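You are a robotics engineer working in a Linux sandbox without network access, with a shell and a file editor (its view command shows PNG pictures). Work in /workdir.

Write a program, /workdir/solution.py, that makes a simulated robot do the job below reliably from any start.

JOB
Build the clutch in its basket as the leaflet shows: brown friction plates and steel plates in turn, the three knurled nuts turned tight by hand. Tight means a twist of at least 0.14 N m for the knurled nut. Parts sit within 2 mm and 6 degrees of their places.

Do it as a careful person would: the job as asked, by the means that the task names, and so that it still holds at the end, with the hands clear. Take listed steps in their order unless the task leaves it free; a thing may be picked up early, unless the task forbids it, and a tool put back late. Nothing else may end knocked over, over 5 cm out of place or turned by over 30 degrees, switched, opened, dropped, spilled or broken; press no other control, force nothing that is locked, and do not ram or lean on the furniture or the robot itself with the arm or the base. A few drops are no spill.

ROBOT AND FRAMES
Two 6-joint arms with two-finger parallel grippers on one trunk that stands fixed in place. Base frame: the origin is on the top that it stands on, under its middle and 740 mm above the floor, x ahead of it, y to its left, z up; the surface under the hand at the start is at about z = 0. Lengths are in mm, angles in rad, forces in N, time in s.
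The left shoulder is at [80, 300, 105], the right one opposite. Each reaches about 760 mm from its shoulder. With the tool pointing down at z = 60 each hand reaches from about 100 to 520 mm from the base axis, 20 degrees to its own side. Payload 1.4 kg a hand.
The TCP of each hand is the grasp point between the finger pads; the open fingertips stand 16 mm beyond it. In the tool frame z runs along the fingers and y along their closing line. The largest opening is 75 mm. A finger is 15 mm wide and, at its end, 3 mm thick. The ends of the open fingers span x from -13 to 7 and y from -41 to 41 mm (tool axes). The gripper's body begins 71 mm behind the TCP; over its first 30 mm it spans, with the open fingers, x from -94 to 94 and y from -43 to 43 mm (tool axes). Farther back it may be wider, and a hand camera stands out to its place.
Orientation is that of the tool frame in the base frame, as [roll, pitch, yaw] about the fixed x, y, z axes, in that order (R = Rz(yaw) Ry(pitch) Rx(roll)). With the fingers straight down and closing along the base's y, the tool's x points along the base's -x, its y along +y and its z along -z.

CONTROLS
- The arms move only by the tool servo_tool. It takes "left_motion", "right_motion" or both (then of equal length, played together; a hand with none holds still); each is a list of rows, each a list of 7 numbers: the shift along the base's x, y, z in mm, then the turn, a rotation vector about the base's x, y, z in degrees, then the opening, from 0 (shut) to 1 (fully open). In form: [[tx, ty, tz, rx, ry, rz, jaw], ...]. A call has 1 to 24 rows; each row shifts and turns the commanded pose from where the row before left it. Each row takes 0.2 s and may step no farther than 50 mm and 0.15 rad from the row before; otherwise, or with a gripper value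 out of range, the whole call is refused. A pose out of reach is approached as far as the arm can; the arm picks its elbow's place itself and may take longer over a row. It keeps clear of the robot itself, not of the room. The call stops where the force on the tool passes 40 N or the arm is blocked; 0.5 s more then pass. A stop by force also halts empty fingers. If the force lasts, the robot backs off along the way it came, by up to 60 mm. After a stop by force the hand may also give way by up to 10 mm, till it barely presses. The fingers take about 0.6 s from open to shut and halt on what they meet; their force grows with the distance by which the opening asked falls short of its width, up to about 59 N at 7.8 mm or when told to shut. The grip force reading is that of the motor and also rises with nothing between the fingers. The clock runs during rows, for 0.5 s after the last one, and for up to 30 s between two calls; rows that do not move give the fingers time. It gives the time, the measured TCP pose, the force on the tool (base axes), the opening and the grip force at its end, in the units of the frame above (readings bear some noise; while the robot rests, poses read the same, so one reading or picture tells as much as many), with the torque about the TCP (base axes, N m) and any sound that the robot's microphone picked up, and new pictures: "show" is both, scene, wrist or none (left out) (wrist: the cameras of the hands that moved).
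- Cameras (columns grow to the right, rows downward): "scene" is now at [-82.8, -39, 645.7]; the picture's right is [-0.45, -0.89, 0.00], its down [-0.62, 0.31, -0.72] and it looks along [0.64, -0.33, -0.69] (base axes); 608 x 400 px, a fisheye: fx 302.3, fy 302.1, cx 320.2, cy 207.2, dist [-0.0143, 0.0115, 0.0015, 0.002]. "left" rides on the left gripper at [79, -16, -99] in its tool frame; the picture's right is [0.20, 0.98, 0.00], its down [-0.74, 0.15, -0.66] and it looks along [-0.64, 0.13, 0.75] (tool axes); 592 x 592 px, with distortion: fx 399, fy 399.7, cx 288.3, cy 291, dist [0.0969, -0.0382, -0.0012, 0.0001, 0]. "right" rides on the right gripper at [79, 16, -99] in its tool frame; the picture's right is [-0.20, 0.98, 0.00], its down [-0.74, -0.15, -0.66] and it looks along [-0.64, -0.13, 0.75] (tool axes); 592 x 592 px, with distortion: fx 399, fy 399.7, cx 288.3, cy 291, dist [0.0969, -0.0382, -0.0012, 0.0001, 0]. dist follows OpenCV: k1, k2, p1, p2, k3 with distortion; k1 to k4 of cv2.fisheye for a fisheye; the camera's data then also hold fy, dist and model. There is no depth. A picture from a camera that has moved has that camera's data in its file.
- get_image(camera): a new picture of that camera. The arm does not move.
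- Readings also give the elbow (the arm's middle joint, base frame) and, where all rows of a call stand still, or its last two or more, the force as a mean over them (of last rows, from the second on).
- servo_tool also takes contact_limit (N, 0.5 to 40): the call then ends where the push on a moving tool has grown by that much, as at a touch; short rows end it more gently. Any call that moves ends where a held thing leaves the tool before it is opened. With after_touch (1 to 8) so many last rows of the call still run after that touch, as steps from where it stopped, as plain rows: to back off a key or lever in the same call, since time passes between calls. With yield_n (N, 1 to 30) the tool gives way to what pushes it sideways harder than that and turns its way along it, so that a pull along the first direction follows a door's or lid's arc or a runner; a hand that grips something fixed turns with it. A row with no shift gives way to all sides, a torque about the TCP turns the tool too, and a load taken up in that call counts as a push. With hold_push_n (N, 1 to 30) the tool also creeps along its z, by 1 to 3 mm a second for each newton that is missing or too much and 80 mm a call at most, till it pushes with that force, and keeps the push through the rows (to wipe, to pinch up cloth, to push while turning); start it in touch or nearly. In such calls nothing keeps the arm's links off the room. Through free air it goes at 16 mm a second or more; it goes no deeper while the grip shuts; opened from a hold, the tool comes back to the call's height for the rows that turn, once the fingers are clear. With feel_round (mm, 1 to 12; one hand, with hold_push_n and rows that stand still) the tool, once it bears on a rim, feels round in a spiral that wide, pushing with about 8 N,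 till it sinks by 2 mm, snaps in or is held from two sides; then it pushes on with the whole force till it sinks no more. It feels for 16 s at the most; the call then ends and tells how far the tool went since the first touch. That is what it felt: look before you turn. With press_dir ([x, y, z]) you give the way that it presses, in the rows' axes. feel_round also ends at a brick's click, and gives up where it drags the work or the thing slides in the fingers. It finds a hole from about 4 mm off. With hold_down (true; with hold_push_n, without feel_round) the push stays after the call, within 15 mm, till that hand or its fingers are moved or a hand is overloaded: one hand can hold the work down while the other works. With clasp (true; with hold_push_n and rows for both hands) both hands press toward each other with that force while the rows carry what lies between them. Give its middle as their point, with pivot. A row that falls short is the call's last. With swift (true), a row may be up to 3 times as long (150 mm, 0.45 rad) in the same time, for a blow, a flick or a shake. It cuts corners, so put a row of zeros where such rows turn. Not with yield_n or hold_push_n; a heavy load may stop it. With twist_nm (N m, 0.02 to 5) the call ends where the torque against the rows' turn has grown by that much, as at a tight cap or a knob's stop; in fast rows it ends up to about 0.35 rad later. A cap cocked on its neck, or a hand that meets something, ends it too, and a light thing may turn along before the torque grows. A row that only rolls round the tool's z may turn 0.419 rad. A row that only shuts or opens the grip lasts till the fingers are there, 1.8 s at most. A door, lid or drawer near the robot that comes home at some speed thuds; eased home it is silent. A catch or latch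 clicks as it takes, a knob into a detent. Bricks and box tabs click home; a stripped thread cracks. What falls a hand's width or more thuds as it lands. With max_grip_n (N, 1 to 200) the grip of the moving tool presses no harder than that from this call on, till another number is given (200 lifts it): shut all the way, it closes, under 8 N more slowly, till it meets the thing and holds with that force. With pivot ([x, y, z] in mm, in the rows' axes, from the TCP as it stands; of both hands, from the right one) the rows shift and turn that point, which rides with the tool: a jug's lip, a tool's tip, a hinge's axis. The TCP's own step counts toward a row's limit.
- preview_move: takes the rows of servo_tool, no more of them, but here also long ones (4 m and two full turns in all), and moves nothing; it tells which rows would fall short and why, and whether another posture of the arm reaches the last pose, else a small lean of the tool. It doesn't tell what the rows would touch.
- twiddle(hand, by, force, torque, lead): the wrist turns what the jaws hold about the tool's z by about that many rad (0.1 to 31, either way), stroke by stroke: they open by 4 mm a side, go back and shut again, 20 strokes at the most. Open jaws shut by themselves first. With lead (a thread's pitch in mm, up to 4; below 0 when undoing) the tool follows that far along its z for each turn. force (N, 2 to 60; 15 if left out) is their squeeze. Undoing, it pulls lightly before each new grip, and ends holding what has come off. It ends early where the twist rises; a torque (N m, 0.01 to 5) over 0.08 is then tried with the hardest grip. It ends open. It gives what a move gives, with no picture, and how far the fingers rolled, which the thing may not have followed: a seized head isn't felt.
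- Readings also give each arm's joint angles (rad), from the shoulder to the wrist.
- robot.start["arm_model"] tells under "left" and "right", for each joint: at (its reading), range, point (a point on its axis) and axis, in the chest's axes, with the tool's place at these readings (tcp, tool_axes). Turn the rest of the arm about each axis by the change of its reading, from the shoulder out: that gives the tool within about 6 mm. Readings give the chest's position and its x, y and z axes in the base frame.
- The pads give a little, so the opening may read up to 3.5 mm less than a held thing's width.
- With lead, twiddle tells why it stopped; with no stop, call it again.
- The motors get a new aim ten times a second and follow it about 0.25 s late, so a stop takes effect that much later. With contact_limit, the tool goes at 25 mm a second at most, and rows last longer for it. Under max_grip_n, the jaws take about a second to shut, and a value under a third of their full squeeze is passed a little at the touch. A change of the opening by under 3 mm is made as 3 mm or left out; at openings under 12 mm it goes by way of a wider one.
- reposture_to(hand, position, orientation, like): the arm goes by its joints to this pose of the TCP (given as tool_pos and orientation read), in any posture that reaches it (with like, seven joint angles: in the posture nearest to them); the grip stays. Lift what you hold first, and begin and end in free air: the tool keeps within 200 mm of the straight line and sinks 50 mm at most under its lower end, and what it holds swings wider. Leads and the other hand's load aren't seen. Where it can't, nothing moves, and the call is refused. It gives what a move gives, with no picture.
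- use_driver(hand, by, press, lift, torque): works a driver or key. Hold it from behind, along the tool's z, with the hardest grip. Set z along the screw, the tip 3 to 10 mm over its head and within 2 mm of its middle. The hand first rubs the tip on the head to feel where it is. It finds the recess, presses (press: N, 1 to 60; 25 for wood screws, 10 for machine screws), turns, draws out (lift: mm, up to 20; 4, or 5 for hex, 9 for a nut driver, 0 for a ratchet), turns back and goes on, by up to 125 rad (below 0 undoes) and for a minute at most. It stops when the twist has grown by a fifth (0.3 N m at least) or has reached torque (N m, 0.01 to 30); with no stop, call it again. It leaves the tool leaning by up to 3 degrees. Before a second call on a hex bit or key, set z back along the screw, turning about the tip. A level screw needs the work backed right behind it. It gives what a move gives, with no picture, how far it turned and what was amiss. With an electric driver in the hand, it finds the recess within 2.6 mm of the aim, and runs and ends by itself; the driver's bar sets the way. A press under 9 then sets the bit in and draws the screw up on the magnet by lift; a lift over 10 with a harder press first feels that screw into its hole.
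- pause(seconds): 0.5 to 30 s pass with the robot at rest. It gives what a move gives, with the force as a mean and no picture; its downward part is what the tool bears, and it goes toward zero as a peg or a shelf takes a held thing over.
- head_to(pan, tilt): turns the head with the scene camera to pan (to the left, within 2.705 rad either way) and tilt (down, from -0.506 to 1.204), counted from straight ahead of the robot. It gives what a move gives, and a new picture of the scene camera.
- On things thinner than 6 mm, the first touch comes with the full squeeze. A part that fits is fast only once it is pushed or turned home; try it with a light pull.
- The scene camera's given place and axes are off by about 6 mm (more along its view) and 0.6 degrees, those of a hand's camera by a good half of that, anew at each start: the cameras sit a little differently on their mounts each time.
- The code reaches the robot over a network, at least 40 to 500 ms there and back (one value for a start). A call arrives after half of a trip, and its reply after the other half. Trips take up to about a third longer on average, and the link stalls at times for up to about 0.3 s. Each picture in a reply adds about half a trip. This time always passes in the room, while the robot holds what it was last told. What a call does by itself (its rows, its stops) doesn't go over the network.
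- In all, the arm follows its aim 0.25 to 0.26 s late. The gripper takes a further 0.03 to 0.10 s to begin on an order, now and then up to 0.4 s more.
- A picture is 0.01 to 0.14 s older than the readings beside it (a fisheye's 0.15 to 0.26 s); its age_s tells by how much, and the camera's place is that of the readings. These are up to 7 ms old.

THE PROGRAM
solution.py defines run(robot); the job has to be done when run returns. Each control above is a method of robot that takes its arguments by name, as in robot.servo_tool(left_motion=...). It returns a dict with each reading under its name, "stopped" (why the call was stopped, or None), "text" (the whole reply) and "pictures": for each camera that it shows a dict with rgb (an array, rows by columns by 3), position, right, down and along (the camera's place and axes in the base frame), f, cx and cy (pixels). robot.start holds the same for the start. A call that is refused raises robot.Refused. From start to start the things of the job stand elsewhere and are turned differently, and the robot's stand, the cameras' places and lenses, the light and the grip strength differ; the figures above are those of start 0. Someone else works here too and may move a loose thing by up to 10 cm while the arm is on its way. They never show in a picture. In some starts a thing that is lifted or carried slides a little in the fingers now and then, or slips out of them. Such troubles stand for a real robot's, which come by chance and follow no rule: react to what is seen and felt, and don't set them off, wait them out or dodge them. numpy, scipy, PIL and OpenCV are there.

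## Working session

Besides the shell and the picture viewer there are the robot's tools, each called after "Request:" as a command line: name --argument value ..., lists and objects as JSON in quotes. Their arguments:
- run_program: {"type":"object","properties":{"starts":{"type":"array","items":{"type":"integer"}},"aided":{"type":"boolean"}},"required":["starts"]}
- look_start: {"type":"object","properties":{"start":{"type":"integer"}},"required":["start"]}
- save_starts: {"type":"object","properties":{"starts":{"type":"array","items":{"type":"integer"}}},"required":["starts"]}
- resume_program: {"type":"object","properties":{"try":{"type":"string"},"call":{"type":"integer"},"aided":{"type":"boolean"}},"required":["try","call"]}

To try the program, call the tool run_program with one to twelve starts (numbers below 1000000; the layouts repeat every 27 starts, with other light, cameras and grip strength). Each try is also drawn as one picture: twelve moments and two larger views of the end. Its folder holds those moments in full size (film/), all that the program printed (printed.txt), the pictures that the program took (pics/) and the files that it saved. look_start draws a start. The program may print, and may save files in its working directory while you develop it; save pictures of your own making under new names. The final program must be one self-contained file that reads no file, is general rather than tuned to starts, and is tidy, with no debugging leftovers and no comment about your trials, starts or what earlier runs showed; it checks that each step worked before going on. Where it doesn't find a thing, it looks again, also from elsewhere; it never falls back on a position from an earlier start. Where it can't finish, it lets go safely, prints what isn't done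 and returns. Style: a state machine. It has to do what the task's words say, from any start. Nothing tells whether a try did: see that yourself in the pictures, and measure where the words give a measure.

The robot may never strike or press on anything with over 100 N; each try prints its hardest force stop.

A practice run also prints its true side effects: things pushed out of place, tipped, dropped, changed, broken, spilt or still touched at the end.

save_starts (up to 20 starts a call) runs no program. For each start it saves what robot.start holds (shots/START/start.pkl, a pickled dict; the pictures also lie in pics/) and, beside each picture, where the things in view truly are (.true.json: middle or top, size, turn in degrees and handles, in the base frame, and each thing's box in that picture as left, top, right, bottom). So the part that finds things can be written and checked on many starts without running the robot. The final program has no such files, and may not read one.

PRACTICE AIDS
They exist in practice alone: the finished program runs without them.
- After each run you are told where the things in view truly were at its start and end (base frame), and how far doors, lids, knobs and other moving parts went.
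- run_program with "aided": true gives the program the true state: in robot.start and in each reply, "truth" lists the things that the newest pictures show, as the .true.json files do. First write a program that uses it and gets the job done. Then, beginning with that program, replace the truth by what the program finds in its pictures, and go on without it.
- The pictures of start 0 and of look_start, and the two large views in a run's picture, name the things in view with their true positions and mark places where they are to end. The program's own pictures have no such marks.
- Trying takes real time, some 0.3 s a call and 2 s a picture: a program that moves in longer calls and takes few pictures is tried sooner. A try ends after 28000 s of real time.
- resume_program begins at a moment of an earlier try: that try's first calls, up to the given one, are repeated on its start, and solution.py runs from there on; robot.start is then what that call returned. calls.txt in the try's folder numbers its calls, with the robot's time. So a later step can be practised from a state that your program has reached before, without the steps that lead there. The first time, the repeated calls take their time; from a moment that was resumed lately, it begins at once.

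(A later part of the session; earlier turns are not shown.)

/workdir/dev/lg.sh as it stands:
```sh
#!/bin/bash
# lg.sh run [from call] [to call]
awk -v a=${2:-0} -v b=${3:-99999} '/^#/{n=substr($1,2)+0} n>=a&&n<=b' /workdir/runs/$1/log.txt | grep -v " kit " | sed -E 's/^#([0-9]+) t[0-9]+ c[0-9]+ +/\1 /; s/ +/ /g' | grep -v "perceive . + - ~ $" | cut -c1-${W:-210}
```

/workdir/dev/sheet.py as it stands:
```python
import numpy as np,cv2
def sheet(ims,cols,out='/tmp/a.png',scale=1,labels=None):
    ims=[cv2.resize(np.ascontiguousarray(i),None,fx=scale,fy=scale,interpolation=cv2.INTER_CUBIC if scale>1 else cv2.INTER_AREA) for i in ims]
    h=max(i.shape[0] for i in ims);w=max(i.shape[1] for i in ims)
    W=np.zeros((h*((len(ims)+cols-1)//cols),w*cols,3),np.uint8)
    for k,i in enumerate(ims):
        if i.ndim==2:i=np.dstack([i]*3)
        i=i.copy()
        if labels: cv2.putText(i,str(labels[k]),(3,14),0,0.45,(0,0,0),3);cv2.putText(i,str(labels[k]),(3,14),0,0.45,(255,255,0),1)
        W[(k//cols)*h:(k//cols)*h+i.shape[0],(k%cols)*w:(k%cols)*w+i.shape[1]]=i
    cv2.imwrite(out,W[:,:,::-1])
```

```bash
cd /workdir && W=260 dev/lg.sh 024_start174 505 700
```

```text
516 twists 200 mean 0.322 last8 0.357 [0.24 0.21 0.37 0.28 0.28 0.28 0.38 0.4 0.28 0.34 0.36 0.37 0.32 0.42] g 53.6 
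518 == choose todo1
518 snapshot failed Can't pickle <class '<run_path>.Trouble'>: import of module '<run_path>' failed
518 == inspect nut(73.3,-264.2,9.9 t90 y-78)s2.0TRUE(-13.8,22.5,100.0 t0 y-76 z[93.0, 107.0]) 
518 plan nut(73.3,-264.2,9.9 t90 y-78)s2.0 r cost 92.4 slant 90 w20 held [ 5.5 0. 11.3] q [-0.34 0.32 1.88 0.95 1.57 1.01] -> spot (50.0,-390.0,9.8 t90 y-34)
520 == grasp nut(73.0,-264.9,9.9 t89 y-74)s2.3TRUE(82.2,-262.3,10.0 t90 y17 z[-2.0, 22.0]) 
523 grip 0 -> 18.5 tool (74.3,-270.2,19.8 t179 y106)
525 weigh True 0.56 [-1.1 0.5 -2.5|4.2 0.1 178.0] part (72.6,-265.9,54.3 t88 y111) w18.5 F [ 0.3 0. -1.9] TRUE(81.2,-262.3,52.0 t90 y17 z[40.0, 63.0])
525 == carry 
526 == put_down 
527 weigh True 0.57 [-0.0 0.0 0.1|0.2 2.3 2.9] part (51.1,-387.5,55.4 t88 y147) w18.5 F [-1.5 2.1 -0.7] TRUE(63.5,-385.0,53.0 t88 y55 z[41.0, 65.0])
529 grip 29 -> 29.4 tool (52.6,-392.6,20.5 t175 y147)
531 perceive r + nut(52.2,-392.7,8.8 t85 y101)s2.4 - nut(50.0,-390.0,9.8 t90 y146)s1.1 ~ 
531 == choose todo1
531 snapshot failed Can't pickle <class '<run_path>.Trouble'>: import of module '<run_path>' failed
531 == inspect nut(52.2,-392.7,8.8 t85 y101)s2.4TRUE(62.6,-389.1,10.0 t90 y58 z[-2.0, 22.0]) 
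531 plan nut(52.2,-392.7,8.8 t85 y101)s2.4 r cost 35.1 slant 45 w20 held [-3.82 0. 13.65] q [-0.6 -0.07 2.47 0.04 1.57 0.02] -> spot (10.0,-410.0,7.0 t0 y-116)
533 plan nut(53.3,-393.6,8.8 t92 y32)s2.5 r cost 90.3 slant 90 w20 held [-4.5 0. 11.3] q [-0.6 0.45 1.69 0.97 1.58 0.04] -> spot (10.0,-410.0,9.8 t90 y-105)
535 perceive r + - ~ nut(49.4,-390.9,8.8 t88 y29)s2.2
535 plan nut(49.4,-390.9,8.8 t88 y29)s2.2 r cost 91.4 slant 90 w20 held [ 5.5 0. 11.3] q [-0.6 0.47 1.66 0.98 1.58 0.02] -> spot (10.0,-430.0,9.8 t90 y-44)
537 == grasp nut(49.5,-390.9,8.9 t87 y26)s2.3TRUE(62.6,-389.1,10.0 t90 y58 z[-2.0, 22.0]) 
541 grip 0 -> 18.5 tool (54.1,-393.9,20.0 t177 y146)
543 weigh True 0.59 [-1.3 0.5 -3.0|-11.1 0.1 -178.9] part (49.8,-389.8,51.4 t85 y147) w18.5 F [-0.4 -0.9 -1.8] TRUE(61.5,-387.1,49.0 t91 y57 z[37.0, 61.0])
543 == carry 
544 == put_down 
545 weigh True 0.57 [-0.1 -0.0 0.1|0.0 -0.3 0.0] part (10.5,-429.8,52.8 t90 y134) w18.5 F [ 1.8 -1.4 0. ] TRUE(24.9,-427.4,51.0 t86 y50 z[38.0, 63.0])
547 grip 29 -> 29.4 tool (12.7,-432.1,20.6 t173 y137)
549 perceive r + nut(11.7,-431.3,9.8 t91 y-39)s2.4 - nut(10.0,-430.0,9.8 t90 y136)s1.1 ~ 
549 == choose todo1
549 snapshot failed Can't pickle <class '<run_path>.Trouble'>: import of module '<run_path>' failed
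549 == inspect nut(11.7,-431.3,9.8 t91 y-39)s2.4TRUE(25.0,-428.4,10.0 t90 y49 z[-2.0, 22.0]) 
549 plan nut(11.7,-431.3,9.8 t91 y-39)s2.4 r cost 39.1 slant 49 w20 held [-3.87 0. 13.49] q [-0.76 -0.11 2.52 0.01 1.57 0.02] -> spot (-30.0,-450.0,16.0 t0 y24)
551 == grasp nut(11.4,-430.4,9.7 t92 y-41)s2.5TRUE(25.0,-428.4,10.0 t90 y49 z[-2.0, 22.0]) 
556 grip 0 -> 18.5 tool (3.6,-423.7,17.1 t137 y137)
558 weigh True 0.60 [0.3 0.3 0.3|0.8 2.8 0.8] part (8.3,-427.6,47.3 t88 y-39) w18.5 F [ 0.1 -0.9 -1.8] TRUE(20.9,-426.5,47.0 t91 y47 z[35.0, 59.0])
558 == carry 
559 == put_down 
560 weigh False 0.05 [0.0 0.0 0.0|0.0 0.0 0.0] part (-49.2,-453.4,50.7 t5 y-129) w18.5 F [ 0.3 0.7 -0.2] TRUE(-33.2,-453.4,53.0 t173 y-48 z[44.0, 62.0])
562 grip 29 -> 28.3 tool (-55.2,-455.7,31.6 t134 y52)
564 perceive r + - nut(-50.0,-450.0,13.0 t0 y-129)s1.1 ~ 
564 == choose todo1
564 snapshot failed Can't pickle <class '<run_path>.Trouble'>: import of module '<run_path>' failed
564 == search 
567 == choose todo1
567 snapshot failed Can't pickle <class '<run_path>.Trouble'>: import of module '<run_path>' failed
567 == search 
569 == choose todo1
569 snapshot failed Can't pickle <class '<run_path>.Trouble'>: import of module '<run_path>' failed
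569 == search 
569 == choose todo1
569 snapshot failed Can't pickle <class '<run_path>.Trouble'>: import of module '<run_path>' failed
569 == search 
571 == choose todo1
571 snapshot failed Can't pickle <class '<run_path>.Trouble'>: import of module '<run_path>' failed
571 == search 
573 == choose todo1
573 snapshot failed Can't pickle <class '<run_path>.Trouble'>: import of module '<run_path>' failed
573 == search 
575 == choose todo1
575 snapshot failed Can't pickle <class '<run_path>.Trouble'>: import of module '<run_path>' failed
575 == search 
577 == choose todo1
577 snapshot failed Can't pickle <class '<run_path>.Trouble'>: import of module '<run_path>' failed
577 == search 
579 == choose todo1
579 snapshot failed Can't pickle <class '<run_path>.Trouble'>: import of module '<run_path>' failed
579 == search 
581 == choose todo1
581 snapshot failed Can't pickle <class '<run_path>.Trouble'>: import of module '<run_path>' failed
581 == search 
583 == choose todo1
583 snapshot failed Can't pickle <class '<run_path>.Trouble'>: import of module '<run_path>' failed
583 == search 
585 == choose todo1
585 snapshot failed Can't pickle <class '<run_path>.Trouble'>: import of module '<run_path>' failed
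585 == search 
587 == choose todo1
587 snapshot failed Can't pickle <class '<run_path>.Trouble'>: import of module '<run_path>' failed
587 == search 
590 == choose todo1
590 snapshot failed Can't pickle <class '<run_path>.Trouble'>: import of module '<run_path>' failed
590 == search 
592 == choose todo1
592 snapshot failed Can't pickle <class '<run_path>.Trouble'>: import of module '<run_path>' failed
592 == search 
594 == choose todo1
594 snapshot failed Can't pickle <class '<run_path>.Trouble'>: import of module '<run_path>' failed
594 == search 
596 == choose todo1
596 snapshot failed Can't pickle <class '<run_path>.Trouble'>: import of module '<run_path>' failed
596 == search 
599 == choose todo1
599 snapshot failed Can't pickle <class '<run_path>.Trouble'>: import of module '<run_path>' failed
599 == search 
601 == choose todo1
601 snapshot failed Can't pickle <class '<run_path>.Trouble'>: import of module '<run_path>' failed
601 == search 
603 == choose todo1
603 snapshot failed Can't pickle <class '<run_path>.Trouble'>: import of module '<run_path>' failed
603 == search 
605 perceive r + nut(-50.5,-448.8,4.4 t2 y60)s1.3 - ~ 
605 == choose todo1
605 snapshot failed Can't pickle <class '<run_path>.Trouble'>: import of module '<run_path>' failed
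605 == inspect nut(-50.5,-448.8,4.4 t2 y60)s1.3TRUE(-33.3,-450.4,7.0 t180 y-48 z[0.0, 14.0]) 
605 plan nut(-50.5,-448.8,4.4 t2 y60)s1.3 r cost 0.2 slant 0 w20 held [ 0.5 0. 13.5] q [-0.96 0.36 1.82 0.94 1.56 0.02] -> seat (-13.8,-22.5,107.3 t0 y84)
607 == grasp nut(-48.9,-448.8,4.4 t1 y62)s2.2TRUE(-33.3,-450.4,7.0 t180 y-48 z[0.0, 14.0]) 
610 grip 0 -> 18.5 tool (-48.9,-450.1,17.2 t179 y126)
612 weigh True 0.57 [0.2 0.2 0.1|0.5 -0.7 0.0] part (-50.4,-447.0,44.3 t1 y-54) w18.5 F [-0.8 -0.1 -1.1] TRUE(-34.3,-449.5,47.0 t180 y-48 z[40.0, 54.0])
612 == carry 
613 == insert 
613 snapshot failed Can't pickle <class '<run_path>.Trouble'>: import of module '<run_path>' failed
614 weigh True 0.46 [-0.1 0.4 -0.0|0.7 0.4 0.0] part (-13.3,-23.4,121.1 t1 y84) w18.5 F [ 0.1 -0.3 -0.2] TRUE(-13.8,22.5,100.0 t0 y-76 z[93.0, 107.0])
616 weigh True 0.47 [-0.0 -0.1 0.0|-1.5 3.0 0.1] part (-14.3,-22.1,112.7 t3 y85) w18.5 F [0.1 0.9 0.6] TRUE(-13.8,22.5,100.0 t0 y-76 z[93.0, 107.0])
618 weigh True 0.51 [-0.0 -0.1 0.0|-0.1 0.2 0.0] part (-13.7,-22.0,107.3 t0 y84) w18.5 F [1.3 2.6 3. ] TRUE(-13.8,22.5,100.0 t0 y-76 z[93.0, 107.0])
618 == start_thread 
622 weigh True 0.45 [0.4 -0.3 0.3|-0.9 1.2 0.1] part (-14.2,-22.3,107.3 t1 y-76) w18.5 F [-0.7 -0.8 -0.2] TRUE none
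625 == run_down 
625 snapshot failed Can't pickle <class '<run_path>.Trouble'>: import of module '<run_path>' failed
627 nut_height 96.0 -> 90.6 0.58 (-14.0,-22.5,97.6 t0 y-2) TRUE none turn -1.5
631 stroke [90.63] deg 223 False tw -0.00 [3.5 1.2 3.3] [-0.7 0.5 -1.4|-0.2 0.1 -0.1]
635 stroke [90.01] deg 224 False tw 0.09 [3.8 1.7 2.2] [-0.6 0.7 -0.4|-0.2 0.1 0.1]
636 !! TROUBLE the nut is not to be seen on its stud
636 == recover 
636 snapshot failed Can't pickle <class '<run_path>.Trouble'>: import of module '<run_path>' failed
637 == choose todo1
637 snapshot failed Can't pickle <class '<run_path>.Trouble'>: import of module '<run_path>' failed
637 == inspect nut(-13.7,-22.5,96.7 t0 y-1)s2.2TRUE none 
637 plan nut(-13.7,-22.5,96.7 t0 y-1)s2.2 r cost 1.7 slant 0 w20 held [ 0.5 0. 17. ] q [0.68 0.2 1.65 1.3 1.57 0.03] -> seat (-13.8,-22.6,107.3 t0 y84)
639 == grasp nut(-13.7,-22.5,96.7 t0 y-1)s2.2TRUE(-13.8,22.5,100.0 t0 y-76 z[93.0, 107.0]) 
642 grip 0 -> 18.5 tool (-12.9,-22.2,112.9 t180 y-141)
644 weigh True 0.55 [-0.4 0.1 -0.3|-0.3 -1.8 -0.0] part (-13.1,-22.5,141.5 t2 y39) w18.5 F [-1.4 -1.9 -1.2] TRUE(-12.2,-22.4,145.0 t180 y168 z[137.0, 152.0])
644 == carry 
645 == insert 
645 snapshot failed Can't pickle <class '<run_path>.Trouble'>: import of module '<run_path>' failed
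646 weigh True 0.52 [-0.1 0.1 -0.1|0.7 -0.5 0.0] part (-14.5,-22.8,119.9 t0 y84) w18.5 F [1.5 1. 0.9] TRUE(-13.8,22.5,100.0 t0 y-76 z[93.0, 107.0])
648 weigh True 0.50 [-0.1 0.2 -0.1|0.9 1.0 0.0] part (-14.1,-22.4,113.2 t1 y84) w18.5 F [ 0. -0.5 0.7] TRUE(-13.8,22.5,100.0 t0 y-76 z[93.0, 107.0])
650 weigh True 0.45 [0.1 -0.1 0.1|1.0 0.9 0.0] part (-14.4,-22.5,105.0 t2 y84) w18.5 F [1. 2. 1.] TRUE(-13.8,22.5,100.0 t0 y-76 z[93.0, 107.0])
650 == start_thread 
654 weigh True 0.49 [0.1 -0.2 0.0|-0.9 -0.2 -0.0] part (-14.3,-23.3,107.5 t2 y-76) w18.5 F [-0.5 -0.4 -1.8] TRUE none
657 == run_down 
657 snapshot failed Can't pickle <class '<run_path>.Trouble'>: import of module '<run_path>' failed
659 nut_height 95.2 -> 90.5 0.57 (-13.9,-22.5,97.5 t1 y-2) TRUE none turn -1.5
663 stroke [90.49] deg 224 False tw -0.03 [3. 2.9 2.7] [-1.1 1.1 -0.2|-0.0 -0.1 0.3]
667 stroke [89.87] deg 224 False tw 0.08 [4.3 3.3 3.1] [-0.3 0.5 -0.7|-0.0 0.1 0.1]
668 !! TROUBLE the nut is not to be seen on its stud
668 == recover 
668 snapshot failed Can't pickle <class '<run_path>.Trouble'>: import of module '<run_path>' failed
669 == choose todo1
669 snapshot failed Can't pickle <class '<run_path>.Trouble'>: import of module '<run_path>' failed
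669 == inspect nut(-13.8,-22.6,96.6 t0 y-2)s2.2TRUE none 
669 plan nut(-13.8,-22.6,96.6 t0 y-2)s2.2 r cost 1.7 slant 0 w20 held [ 0.5 0. 17. ] q [0.68 0.2 1.66 1.29 1.57 0.03] -> seat (-13.8,-22.6,107.3 t0 y84)
671 == grasp nut(-13.8,-22.6,96.6 t0 y-2)s2.2TRUE(-13.8,22.5,100.0 t0 y-76 z[93.0, 107.0]) 
674 grip 0 -> 18.5 tool (-13.7,-21.9,113.0 t179 y-141)
676 weigh True 0.52 [-1.0 0.1 -0.6|-0.1 2.4 0.0] part (-13.3,-21.5,140.3 t2 y39) w18.5 F [-0.8 -0.9 -2.2] TRUE(-13.2,-22.5,143.0 t180 y-68 z[136.0, 150.0])
676 == carry 
677 == insert 
677 snapshot failed Can't pickle <class '<run_path>.Trouble'>: import of module '<run_path>' failed
678 weigh True 0.54 [-0.1 0.1 -0.0|-0.8 -0.5 0.0] part (-13.7,-24.0,121.2 t1 y84) w18.5 F [0.8 0.2 0.5] TRUE(-13.8,22.5,100.0 t0 y-76 z[93.0, 107.0])
680 weigh True 0.53 [0.0 0.0 0.0|-0.5 -0.0 0.0] part (-13.6,-23.5,111.8 t1 y84) w18.5 F [1. 0.3 0.2] TRUE(-13.8,22.5,100.0 t0 y-76 z[93.0, 107.0])
682 weigh True 0.46 [-0.1 0.1 -0.0|-0.6 -1.0 0.0] part (-14.4,-22.9,102.8 t1 y84) w18.5 F [1.4 0.6 0. ] TRUE(-13.8,22.5,100.0 t0 y-76 z[93.0, 107.0])
682 == start_thread 
686 weigh True 0.53 [0.2 -0.2 0.1|0.6 1.7 -0.0] part (-12.8,-23.0,110.2 t3 y-82) w18.5 F [-1.3 0. -1. ] TRUE(-13.8,22.5,100.0 t0 y-76 z[93.0, 107.0])
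686 !! TROUBLE the nut has not taken its thread
686 == recover 
686 snapshot failed Can't pickle <class '<run_path>.Trouble'>: import of module '<run_path>' failed
688 weigh True 0.51 [0.1 -0.0 0.1|-0.5 -3.0 0.0] part (-13.3,-23.2,122.3 t1 y-82) w18.5 F [-0.1 0.5 -0.5] TRUE(-13.8,22.5,100.0 t0 y-76 z[93.0, 107.0])
688 == carry 
689 == insert 
689 snapshot failed Can't pickle <class '<run_path>.Trouble'>: import of module '<run_path>' failed
690 weigh True 0.46 [-0.0 -0.2 -0.1|-0.6 -0.4 -0.0] part (-12.8,-22.2,122.3 t1 y84) w18.5 F [1.3 1.2 0.5] TRUE(-13.8,22.5,100.0 t0 y-76 z[93.0, 107.0])
692 weigh True 0.51 [-0.2 0.4 -0.1|0.6 4.0 -0.0] part (-14.1,-21.4,111.3 t4 y84) w18.5 F [1.9 1.9 0.6] TRUE(-13.8,22.5,100.0 t0 y-76 z[93.0, 107.0])
694 weigh True 0.50 [0.1 -0.0 0.0|1.2 -2.0 -0.0] part (-14.3,-20.9,106.2 t2 y84) w18.5 F [1.3 0.8 0.6] TRUE(-13.8,22.5,100.0 t0 y-76 z[93.0, 107.0])
694 == start_thread 
698 weigh True 0.50 [0.1 -0.1 0.1|-0.0 1.0 0.0] part (-15.0,-23.8,109.7 t2 y-82) w18.5 F [-1.2 -0.2 -0.4] TRUE none
```

```bash
cd /workdir && cat dev/crop.py dev/replay.py; sed -n 1,271p src/b_shapes.py
```

```text
"""crop.py RUN [-w] calls... : crops at the fingers (or whole pictures with -w)"""
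import sys; sys.path.insert(0,'/workdir/dev')
import pickle,cv2
from sheet import sheet
a=sys.argv[2:];whole='-w' in a;want=[int(x) for x in a if x!='-w']
f=open(f'/workdir/runs/{sys.argv[1]}/calls.pkl','rb');ims={};i=0
while i<=max(want):
    n,kw,r=pickle.load(f)
    if i in want:
        p=cv2.imdecode(list(r['pictures'].values())[0]['rgb'],1)[::-1,::-1];ims[i]=p if whole else p[230:450,180:420]
    i+=1
sheet([ims[i] for i in want],3 if whole else 4,scale=.85 if whole else 1.6,labels=want)
"""Replays a run from a snapshot up to a call, open loop, with the current code: job,view,arm = at(run, call)"""
import sys,glob,pickle; sys.path.insert(0,'/workdir/dev')
import soldev as S; from soldev import *
from sheet import sheet
_C={}
def calls(run):
    if run not in _C:
        f=open(f'/workdir/runs/{run}/calls.pkl','rb');L=[]
        while True:
            try: L.append(pickle.load(f))
            except Exception: break
        _C.clear();_C[run]=L
    return _C[run]
def reply(run,i):
    r=dict(calls(run)[i][2])
    if r.get('pictures'): r['pictures']={k:{**v,'rgb':cv2.imdecode(v['rgb'],1) if v['rgb'].ndim<3 else v['rgb']} for k,v in r['pictures'].items()}
    return r
class R:
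    n=0;last={};Refused=KeyError
    def servo_tool(s,**k): return s.last
def load(run,i,name=''):
    rb=R();S._L.update(robot=rb,path='/tmp/x.txt',keep=True,snap=False)
    f=max(f for f in glob.glob(f'/workdir/runs/{run}/snap/*{name}.pkl') if int(f.split('/')[-1][:4])<i)
    return restore(f),int(f.split('/')[-1][:4]),rb
def at(run,i,name=''):
    """state from the last snapshot before call i; arms' errors followed through the pictures in between"""
    job,n,rb=load(run,i,name);w=job.world;view=None
    for k in range(n+1,i+1):
        nm,kw,r=calls(run)[k]
        if not isinstance(r,dict) or nm!='servo_tool': continue
        arm=w.right if 'right_motion' in kw else w.left;rb.last=reply(run,k);rb.n=k
        if r.get('pictures'): view=w.look(arm)
        else: arm.read(rb.last)
    return job,view,arm
def truth(run,i):
    r0=calls(run)[0][2];out=[]
    K=next((inv(pose(rz(radians(b['yaw']+90)),(*b['centre'][:2],0))) for c in calls(run) if isinstance(c[2],dict) for b in c[2].get('truth') or [] if 'basket' in b['name']))
    return [(S._SH[t['name']],apply(K,t['centre']),t['tilt'],t['foot_top_z']) for t in calls(run)[i][2].get('truth') or [] if t['name'] in S._SH]

# ---------------------------------------------------------------- models of the things

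class Shape:
    """A solid of turned profiles and convex blocks, with points along the edges that show."""

    def __init__(self, step=1.5):
        self.step = step
        self.points, self.tangents = np.zeros((0, 3)), np.zeros((0, 3))
        self.cones, self.blocks, self.corners, self.skins = [], [], [], {}

    def edge(self, points, tangents):
        self.points = np.vstack([self.points, points])
        self.tangents = np.vstack([self.tangents, tangents])
        return self

    def circle(self, r, z, at=(0, 0), arc=(0, 360)):
        first, last = radians(arc)
        n = max(4, int(max(r, 3) * (last - first) / self.step))
        a = first + (np.arange(n) + 0.5) * (last - first) / n
        return self.edge(np.c_[at[0] + r * cos(a), at[1] + r * sin(a), 0 * a + z], np.c_[-sin(a), cos(a), 0 * a])

    def line(self, a, b):
        a, b = np.array(a, float), np.array(b, float)
        n = max(1, int(norm(b - a) / self.step + 0.37))
        return self.edge(a + np.outer((np.arange(n) + 0.5) / n, b - a), np.tile(unit(b - a), (n, 1)))

    def lathe(self, profile, rims, at=(0, 0), sides=True):
        """A profile of (r, z) turned about the vertical; rims lists the profile's points that show as edges."""
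        for k in rims:
            self.circle(*profile[k], at)
        self.cones += [(*at, *a, *b, sides) for a, b in zip(profile, profile[1:])]
        return self

    def block(self, corners, edges=(), turn=0):
        corners = np.array(corners, float) @ rz(radians(turn)).T
        self.corners.append(corners)
        self.blocks.append(faces(corners))
        for path in edges:
            for a, b in zip(path, path[1:]):
                self.line(corners[a], corners[b])
        return self

    def outline(self, eye):
        """Edge points and tangents, with the flanks of the turned solids as they show from the eye."""
        points, tangents = [self.points], [self.tangents]
        for x, y, r0, z0, r1, z1, sides in self.cones:
            if not sides or z1 - z0 < 1.4:
                continue
            e = eye[:2] - (x, y)
            k = (r0 + (r1 - r0) * (eye[2] - z0) / (z1 - z0)) / (norm(e) + 1e-9)
            if abs(k) >= 1:
                continue
            n = max(1, int((z1 - z0) / self.step + 0.37))
            for a in np.arctan2(e[1], e[0]) + np.array([-1, 1]) * np.arccos(k):
                low, high = (np.array([x + r * cos(a), y + r * sin(a), z]) for r, z in ((r0 + .02, z0), (r1 + .02, z1)))
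                points.append(low + np.outer((np.arange(n) + 0.5) / n, high - low))
                tangents.append(np.tile(unit(high - low), (n, 1)))
        return np.vstack(points), np.vstack(tangents)

    def hides(self, eye, P, grow=-0.15):
        """Which of the points P the solid hides from the eye."""
        length = norm(eye - P, axis=1)
        D = (eye - P) / length[:, None]
        hidden = np.zeros(len(P), bool)
        with np.errstate(all='ignore'):
            for x, y, r0, z0, r1, z1, _ in self.cones:
                X, Y = P[:, 0] - x, P[:, 1] - y
                if abs(z1 - z0) < 1e-3:
                    t = (z0 - P[:, 2]) / D[:, 2]
                    r = np.hypot(X + t * D[:, 0], Y + t * D[:, 1])
                    hidden |= (t > 0.5) & (t < length) & (r > min(r0, r1)) & (r < max(r0, r1))
                    continue
                slope = (r1 - r0) / (z1 - z0)
                r, w = r0 + slope * (P[:, 2] - z0), slope * D[:, 2]
                a, b = D[:, 0] ** 2 + D[:, 1] ** 2 - w * w, X * D[:, 0] + Y * D[:, 1] - r * w
                root = np.sqrt(b * b - a * (X * X + Y * Y - r * r))
                for t in ((root - b) / a, (-root - b) / a):
                    z = P[:, 2] + t * D[:, 2]
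                    hidden |= (t > 0.5) & (t < length) & (z > min(z0, z1)) & (z < max(z0, z1))
            for planes in self.blocks:
                d = planes[:, :3] @ D.T
                t = (grow - planes[:, :3] @ P.T - planes[:, 3:]) / np.where(np.abs(d) < 1e-9, 1e-9, d)
                hidden |= np.maximum(np.where(d < 0, t, 0).max(0), 0) < np.minimum(np.where(d < 0, 1e9, t).min(0), length)
        return hidden

    def skin(self, step):
        """Points all over the surface, about a step apart."""
        if step not in self.skins:
            points = []
            for x, y, r0, z0, r1, z1, _ in self.cones:
                for t in np.linspace(0, 1, int(np.hypot(r1 - r0, z1 - z0) / step) + 2):
                    r = r0 + t * (r1 - r0)
                    a = np.linspace(0, 2 * pi, int(2 * pi * r / step) + 6, endpoint=False)
                    points.append(np.c_[x + r * cos(a), y + r * sin(a), 0 * a + z0 + t * (z1 - z0)])
            for corners in self.corners:
                for a, b, c in corners[ConvexHull(corners).simplices]:
                    n = int(max(norm(a - b), norm(b - c), norm(c - a)) / step) + 2
                    s, t = (g.ravel() for g in np.meshgrid(*[np.linspace(0, 1, n)] * 2))
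                    points.append((a + np.outer(s, b - a) + np.outer(t, c - a))[s + t < 1.0001])
            points = np.vstack(points)
            self.skins[step] = points[np.unique((points / (0.6 * step)).round(), axis=0, return_index=True)[1]]
        return self.skins[step]

    def size(self):
        """Centre and radius of a ball round the solid."""
        if 'ball' not in self.skins:
            points = self.skin(8)
            centre = (points.min(0) + points.max(0)) / 2
            self.skins['ball'] = centre, norm(points - centre, axis=1).max() + 2
        return self.skins['ball']


POSTS = [rz(k * 2 * pi / 3) @ [26.45, 0, 0] for k in range(3)]
HUB_TOP, STUD_TOP, STACK_FLOOR = 57.45, 102.0, 36.5
PITCH = 1.0                     # of the studs' thread


def base_shape():
    s = Shape().block(box((-67.85, 67.85), (-67.85, 67.85), (7, 0)), [(0, 1, 2, 3, 0)])
    for at in product((-60.4, 60.4), repeat=2):
        s.circle(4.2, 7.3, at)
    return s


def basket_shape():
    s = Shape().lathe([(63.5, 7), (63.5, 19), (58, 19), (58, 24), (0, 24)], (), sides=False)
    s.lathe([(51, 35.5), (51, STACK_FLOOR), (34.1, STACK_FLOOR), (34.1, 54.5), (32, HUB_TOP), (0, HUB_TOP)],
            (1, 3, 4), sides=False)
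    levels = ((52.5, 8.93, 24), (57.55, 8.93, 24), (52.5, 8.93, 57.8), (57.55, 8.93, 57.8),
              (55.15, 14.65, 62), (57.55, 14.65, 62))
    for k, side in product(range(6), (1, -1)):
        corners = []
        for r, half_slot, z in levels:
            a = pi / 6 - np.arcsin(half_slot / r)
            corners += [(r, 0, z), (r * cos(a), side * r * sin(a), z)]
        s.block(corners, [(1, 5, 9, 11, 7, 3), (4, 5, 7), (8, 9), (10, 11)], 60 * k)
    spline = [(r, y, z) for z in (STACK_FLOOR, 53.75) for r in (33.1, 37.8) for y in (-4.5, 4.5)]
    spline += [(r, y, HUB_TOP) for r in (33.5, 31.5) for y in (-0.6, 0.6)]
    for k in range(12):
        s.block(spline, [(2, 6, 8), (3, 7, 9), (6, 7), (2, 3)], 15 + 30 * k)
    for post in POSTS:
        s.lathe([(5, HUB_TOP), (5, 86.5), (3, 88.5), (3, 101.3), (2.3, STUD_TOP), (0, STUD_TOP)], (0, 1, 4), post[:2])
    return s


def stand_shape():
    s = Shape(2).lathe([(24, 0), (24, 3), (0, 3)], (1,)).circle(3, 3.2)
    for k in range(3):
        s.block(box((20, 55), (-3, 3), (12, 0)), [(0, 1, 2, 3, 0), (1, 5), (2, 6)], 120 * k)
    return s


def rack_shape():
    s = Shape(3).block(box((-22, 22), (-150, 150), (12, 0)), [(0, 1, 2, 3, 0)])
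    for at in product((-16, 16), (-144, 144)):
        s.circle(2.7, 12.2, at)
    return s


def friction_shape():
    s = Shape().lathe([(51, -1.5), (51, 1.5), (38.5, 1.5), (38.5, -1.5), (51, -1.5)], ())
    s.circle(50.3, 1.5).circle(39, 1.5)
    for k in range(6):
        s.block(box((50.4, 57.5), (-7.75, 7.75), (1.5, -1.5)), [(0, 1, 2, 3)], 30 + 60 * k)
    for k in range(24):
        R = rz(radians(15 * k + 0.9))
        s.line(R @ [39, 0, 1.5], R @ [50.3, 0, 1.5])
    return s


def steel_shape():
    s = Shape().lathe([(51, -1), (51, 1), (38.5, 1), (38.5, -1), (51, -1)], (0, 1))
    tooth = [(r, y, z) for z in (1, -1) for r, y in ((38.3, 3.65), (35, 3.25), (35, -3.25), (38.3, -3.65))]
    for k in range(12):
        s.circle(38.5, 1, arc=(30 * k + 5.4, 30 * k + 24.6)).block(tooth, [(0, 1, 2, 3)], 30 * k)
    return s


def pressure_shape():
    s = Shape().lathe([(0, -10), (51, -10), (51, -4), (15.7, -4), (15.7, 10), (14.3, 10), (13.3, 9), (13.3, 5), (0, 5)],
                      (1, 2, 3, 4, 5))
    for post in POSTS:
        s.circle(5.55, -4, post[:2])
    return s


def finger_shape(width):
    sections = ((16, -5, 7, 0, 2.8), (-10.5, -27.6, 6.6, 0.7, 7.7), (-35, -50.1, 6.9, 2.4, 17.6), (-71, -94, 7, 0, 18))
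    s = Shape(1)
    for side in (1, -1):
        rings = [box((x0, x1), side * (width / 2 + np.array([y0, y1])), (z,)) for z, x0, x1, y0, y1 in sections]
        for k, edges in enumerate(([(4, 0, 1, 2, 6)], [(0, 4), (2, 6)], [])):
            s.block(np.vstack(rings[k:k + 2]), edges)
    return s


def turned(profile, rims):
    return Shape(0.8).lathe(profile, rims)


@dataclass(eq=False)
class Kind:
    """A kind of part. Its origin is its middle, its z the axis that points up once it is built in."""
    name: str
    count: int
    shape: Shape
    radius: float
    half: float                 # half of its height
    colour: str
    bites: tuple                # how far below its top the fingertips reach, best first
    waist: tuple = None         # radius and middle height of the band that the fingers hold
    fold: int = 0               # degrees after which it looks the same again; 0 if it is round
    either_way: bool = True     # the same when upside down


FRICTION = Kind('friction plate', 4, friction_shape(), 51, 1.5, 'brown', (5.5, 2.6), fold=60)
STEEL = Kind('steel plate', 3, steel_shape(), 51, 1, 'metal', (5, 1.7), fold=30)
PRESSURE = Kind('pressure plate', 1, pressure_shape(), 51, 10, 'metal', (10, 7), (15.7, 4), 120, False)
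BEARING = Kind('release bearing', 1, turned(
    [(4.9, -5), (12.3, -5), (13, -4.4), (13, 4.4), (12.9, 5), (10.6, 5), (7.3, 5), (4.9, 5), (4.9, -5)], (0, 1, 4, 5, 6, 7))
    .circle(10.6, -5).circle(7.3, -5), 13, 5, 'metal', (5.5, 7.5, 3.8), (13, 0))
PIN = Kind('lifter pin', 1, turned(
    [(0, -10.25), (4.55, -10.25), (4.55, -1.25), (7.5, -1.25), (7.5, 9.2), (6, 10.25), (0, 10.25)], (1, 3, 5)),
    7.5, 10.25, 'grey', (9, 6), (7.5, 4), either_way=False)
SPRING = Kind('spring', 3, turned(
    [(5.7, -14), (8.25, -14), (8.1, -13), (8.1, 13), (8.4, 14), (5.7, 14), (5.7, -14)], (0, 1, 4, 5)),
    8.5, 14, 'red', (11, 7), (8.5, 5))
RETAINER = Kind('spring retainer', 3, turned(
    [(4.05, -2), (9.3, -2), (9.8, -1.6), (9.8, 1.6), (9.95, 2), (4.05, 2), (3.3, 0.8), (3.3, -0.8), (4.05, -2)], (0, 1, 4, 5)),
    10, 2, 'grey', (6.5, 3.6), (10, 0))
NUT = Kind('knurled nut', 3, turned(
    [(3, -7), (6.1, -7), (6.1, -3.4), (9.4, -3.4), (9.85, -2.8), (9.85, 6.4), (9.6, 7), (3, 7), (3, -7)], (0, 1, 2, 3, 6, 7)),
    10, 7, 'yellow', (9.5, 6), (10, 2), either_way=False)
PLATES = (FRICTION, STEEL, PRESSURE)
SMALL = (BEARING, PIN, SPRING, RETAINER, NUT)

BASE, BASKET, STAND, RACK = base_shape(), basket_shape(), stand_shape(), rack_shape()
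STANDS = list(product((-110, 30), (-305, -165, 165, 305)))
FIXED = ([(BASE, pose())] + [(STAND, pose(None, (x, y, 0))) for x, y in STANDS]
         + [(RACK, pose(None, (135, y, 0))) for y in (-240, 240)])
POCKETS = {NUT: [(135, -y, 10) for y in (115, 165, 215)], RETAINER: [(135, y, 20) for y in (115, 165, 215)]}

# The bench that the fixture is screwed to, and what stands on it.
BENCH = np.array([(-360, -700), (420, 700)])
WALL = Shape().block(box((415, 440), (-760, 760), (0, 500)))
BINS = Shape().block(box((226, 405), (-625, -398), (0, 78)))
LEAFLET = Shape(5).block([(x, y, z) for x, z in ((0, 0), (134, 265), (193, 0)) for y in (-210, 210)], [(0, 1, 3, 2, 0)])
POLE = Shape().lathe([(52, 0), (52, 12), (32, 12), (32, 620), (0, 620)], ())
ARM_PLATE = Shape().block(box((-38, 38), (-104, 104), (0, 5)))
ARM_FOOT = Shape().lathe([(45, 0), (45, 110), (0, 110)], ())
ARM_COLUMN = Shape().lathe([(45, 0), (45, 70), (68, 140), (68, 420), (0, 420)], ())


@dataclass(eq=False)
class Part:
    kind: Kind
    T: np.ndarray
    sure: float = 0.0           # pixels to a millimetre in the best picture that its model has fitted
    view: np.ndarray = None     # the camera's pose in the last picture that showed it
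    score: float = 0.0          # how well its model fitted there
    built: bool = False
    tries: int = 0              # how often something has gone wrong with it
    balked: bool = False        # it would not go into its place as it was held
    moves: int = 0              # how often it has been put down
    barred: list = field(default_factory=list)   # tool poses that have failed on it

    @property
    def p(self):
        return self.T[:3, 3]
```

```bash
cd /workdir && cat src/c_vision.py
```

```text
# ---------------------------------------------------------------- pictures and edge fits

@dataclass
class Fit:
    T: np.ndarray
    score: float = 0.0          # how much of the outline lies on edges of the picture
    count: int = 0              # edge points in sight
    info: np.ndarray = None     # what the picture tells of the pose (an inverse covariance)


class View:
    """A picture, its lens, its camera's pose T, and the known solids that may stand in front of things."""

    def __init__(self, picture):
        self.rgb = np.ascontiguousarray(picture['rgb'])
        u, _, vt = np.linalg.svd(np.array([picture['right'], picture['down'], picture['along']], float).T)
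        self.given = self.T = pose(u @ vt, picture['position'])
        self.focal = np.array([picture['f'], picture.get('fy', picture['f'])])
        self.centre = np.array([picture['cx'], picture['cy']])
        self.dist = np.array(picture['dist'], float)
        self.fisheye = picture['model'] == 'fisheye'
        self.soft = cv2.GaussianBlur(22 * np.sqrt(self.rgb.astype(np.float32) + 12), (0, 0), 0.7)
        self.solids, self.cache = [], {}

    @property
    def eye(self):
        return self.T[:3, 3]

    def project(self, P):
        X, k = (np.asarray(P, float) - self.eye) @ self.T[:3, :3], self.dist
        if self.fisheye:
            r = np.hypot(X[..., 0], X[..., 1]) + 1e-9
            t = np.arctan2(r, X[..., 2])
            scale = t * np.polyval([k[3], k[2], k[1], k[0], 1], t * t) / r
            return X[..., :2] * scale[..., None] * self.focal + self.centre
        z = np.maximum(X[..., 2], 1e-3)
        x, y = X[..., 0] / z, X[..., 1] / z
        r2 = np.minimum(x * x + y * y, 1.6)
        g = 1 + r2 * (k[0] + r2 * (k[1] + r2 * k[4]))
        return np.stack([x * g + 2 * k[2] * x * y + k[3] * (r2 + 2 * x * x),
                         y * g + 2 * k[3] * x * y + k[2] * (r2 + 2 * y * y)], -1) * self.focal + self.centre

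    def rays(self, uv):
        uv = np.asarray(uv, float)
        lens = np.array([[self.focal[0], 0, self.centre[0]], [0, self.focal[1], self.centre[1]], [0, 0, 1]])
        undistort = cv2.fisheye.undistortPoints if self.fisheye else cv2.undistortPoints
        flat = undistort(uv.reshape(-1, 1, 2), lens, self.dist).reshape(uv.shape)
        return unit(np.concatenate([flat, np.ones(flat.shape[:-1] + (1,))], -1)) @ self.T[:3, :3].T

    def ground(self, uv, z):
        """Where the pixels' rays meet the height z."""
        d = self.rays(uv)
        return self.eye + d * ((z - self.eye[2]) / np.minimum(d[..., 2], -1e-3))[..., None]

    def scale(self, p):
        """Pixels to a millimetre at p."""
        return self.focal[0] / norm(p - self.eye)

    def framed(self, uv, border=3):
        return np.all((uv > border) & (uv < np.array(self.rgb.shape[1::-1]) - 1 - border), axis=-1)

    def behind(self, shape, T, P, grow=0.5):
        """Which points a solid hides."""
        centre, radius = shape.size()
        back = inv(T)
        eye, Q = apply(back, self.eye), apply(back, P)
        rays = unit(Q - eye)
        hidden = (centre - eye) @ (centre - eye) - (rays @ (centre - eye)) ** 2 < (radius + grow) ** 2
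        if hidden.any():
            hidden[hidden] = shape.hides(eye, Q[hidden], grow)
        return hidden

    def shows(self, P, but=None):
        """Which points are in the picture, with no known solid (but those of one owner) in front of them."""
        seen = self.framed(self.project(P))
        if not seen.any():
            return seen
        middle = P[seen].mean(0)
        line, width = middle - self.eye, norm(P[seen] - middle, axis=1).max()
        for owner, shape, T in self.solids:
            centre, radius = shape.size()
            offset = apply(T, centre) - self.eye
            apart = norm(offset - line * np.clip(offset @ line / (line @ line), 0, 1))
            if owner is not but and apart < radius + width:
                seen[seen] = ~self.behind(shape, T, P[seen])
        return seen

    def edges(self, shape, T, but=None):
        """The shape's edge points that are in sight, and their tangents, in its own frame."""
        eye = apply(inv(T), self.eye)
        P, D = shape.outline(eye)
        keep = norm(np.cross(unit(P - eye), D), axis=1) > 0.3
        keep[keep] = ~shape.hides(eye, P[keep])
        keep[keep] = self.shows(apply(T, P[keep]), but)
        return P[keep], D[keep]

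    def trace(self, P, D):
        """Pixels and picture normals of edge points."""
        uv = self.project(P)
        return uv, unit(self.project(P + 0.2 * D) - uv)[:, ::-1] * [1, -1]

    def steps(self, uv, normal, reach):
        """The strongest changes of colour along each normal: their offsets and weights."""
        s = np.arange(-reach - 0.5, reach + 0.6, 0.5)
        line, along = uv[:, None] + s[:, None] * normal[:, None], 1.2 * normal[:, None, ::-1] * [1, -1]
        a, b, c = (sample(self.soft, line + k * along) for k in (-1, 0, 1))
        mean = (a + b + c) / 3
        g = np.maximum(norm(mean[:, 2:] - mean[:, :-2], axis=-1) - norm(c - a, axis=-1)[:, 1:-1] / 2.4, 0)
        left, mid, right = g[:, :-2], g[:, 1:-1], g[:, 2:]
        peak = np.where((mid > left) & (mid >= right) & (mid > 3), mid, 0)
        at = s[2:-2] + 0.25 * (left - right) / np.minimum(left - 2 * mid + right, -1e-6) * (peak > 0)
        best = np.argsort(-peak, 1)[:, :4]
        peak = np.take_along_axis(peak, best, 1)
        return np.take_along_axis(at, best, 1), peak / (peak + 12)

    def fit(self, shape, T, cov, prior=None, sigmas=(4, 2.5, 1.5, 1, 0.7), but=None):
        """Draws the shape from T onto the picture's edges; cov is how far it may be from the prior pose."""
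        prior, stiffness = T if prior is None else prior, inv(cov)
        for k, sigma in enumerate(sigmas):
            if k % 2 == 0:
                P, D = self.edges(shape, T, but)
            if len(P) < 8:
                return Fit(T)
            X = apply(T, P)
            uv, normal = self.trace(X, D @ T[:3, :3].T)
            at, strength = self.steps(uv, normal, int(2.5 * sigma + 2))
            G = np.stack([((self.project(X + 0.01 * e) - uv) * normal).sum(1) * 100 for e in np.eye(3)], 1)
            J, off, d = np.c_[G, np.cross(X - T[:3, 3], G)], gap(prior, T), np.zeros(6)
            for _ in range(8):
                pull = strength * np.exp(-0.5 * ((at - (J @ d)[:, None]) / sigma) ** 2)
                total = pull.sum(1)
                found = total / (total + 0.25)
                weight = found / (2 * sigma ** 2)
                info = J.T @ (J * weight[:, None])
                d = np.linalg.solve(info + stiffness,
                                    J.T @ (weight * (pull * at).sum(1) / (total + 1e-9)) - stiffness @ off)
            T = nudge(T, d)
        return Fit(T, found.mean(), len(P), info)

    def ranged(self, T, prior, cov):
        """A small thing's size tells its distance poorly: slides its pose along the line of sight toward a prior place."""
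        ray = unit(T[:3, 3] - self.eye)
        pull = ray @ inv(cov[:3, :3])
        return pose(None, ray * (pull @ (prior - T[:3, 3])) / (pull @ ray + 1 / 16)) @ T

    def grain(self):
        """The edges' directions as doubled angles, weighted by how clear the edges are."""
        if 'grain' not in self.cache:
            gx, gy = cv2.Sobel(self.soft, -1, 1, 0) / 8, cv2.Sobel(self.soft, -1, 0, 1) / 8
            xx, yy, xy = (gx * gx).sum(2), (gy * gy).sum(2), (gx * gy).sum(2)
            m = np.sqrt(xx + yy) + 1e-6
            weight = (m > 2) / ((m + 8) * m)
            self.cache['grain'] = cv2.GaussianBlur(np.dstack([(xx - yy) * weight, 2 * xy * weight]), (0, 0), 1.5)
        return self.cache['grain']

    def slide(self, shape, T, reach, but=None, level=False):
        """Slides the shape across the picture, by up to reach pixels, to where its outline matches best.

        It swings about the eye, or with level it keeps its height and its turn.
        """
        P, D = self.edges(shape, T, but)
        if len(P) < 8:
            return Fit(T)
        uv, n = self.trace(apply(T, P), D @ T[:3, :3].T)
        pixel = uv.round().astype(int)
        (x0, y0), (x1, y1) = pixel.min(0), pixel.max(0) + 1
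        template = np.zeros((y1 - y0, x1 - x0, 2), np.float32)
        np.add.at(template, (pixel[:, 1] - y0, pixel[:, 0] - x0),
                  np.c_[n[:, 0] ** 2 - n[:, 1] ** 2, 2 * n[:, 0] * n[:, 1]])
        padded = cv2.copyMakeBorder(self.grain(), *[reach] * 4, cv2.BORDER_CONSTANT)
        match = cv2.matchTemplate(padded[y0:y1 + 2 * reach, x0:x1 + 2 * reach], template, cv2.TM_CCORR) / len(P)
        _, score, _, place = cv2.minMaxLoc(match)
        if level:
            return Fit(pose(T[:3, :3], self.ground(self.project(T[:3, 3]) + place - reach, T[2, 3])), score, len(P))
        turn = swing(*self.rays([uv.mean(0), uv.mean(0) + place - reach]))
        return Fit(pose(turn, self.eye - turn @ self.eye) @ T, score, len(P))

    def search(self, shape, guesses, cov, reach, but=None, level=False):
        """The best fit from several guesses."""
        slid = sorted((self.slide(shape, T, reach, but, level) for T in guesses), key=lambda f: -f.score)
        return max((self.fit(shape, f.T, cov, but=but) for f in slid[:4]), key=lambda f: f.score)


def sample(image, uv):
    uv = np.asarray(uv, np.float32)
    grid = uv if uv.ndim == 3 else uv[None]
    values = cv2.remap(image, grid[..., 0], grid[..., 1], cv2.INTER_LINEAR, borderMode=cv2.BORDER_REPLICATE)
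    return values if uv.ndim == 3 else values[0]


class Fixture:
    """The basket with its base, the stands and the racks, fitted as one. The basket can turn on its base."""

    def __init__(self):
        self.basket = pose()

    @property
    def members(self):
        return [(BASKET, self.basket)] + FIXED

    def outline(self, eye):
        points, tangents = [], []
        for shape, T in self.members:
            own_eye = apply(inv(T), eye)
            P, D = shape.outline(own_eye)
            keep = ~shape.hides(own_eye, P)
            points.append(apply(T, P[keep]))
            tangents.append(D[keep] @ T[:3, :3].T)
        return np.vstack(points), np.vstack(tangents)

    def hides(self, eye, P):
        return (norm(P[:, :2], axis=1) > 66) & BASKET.hides(eye, P)
```

```bash
cd /workdir && python dev/crop.py 024_start174 520 525 527 531 543 551 558 560 564 607 612 618
```

```text
(no output)
```

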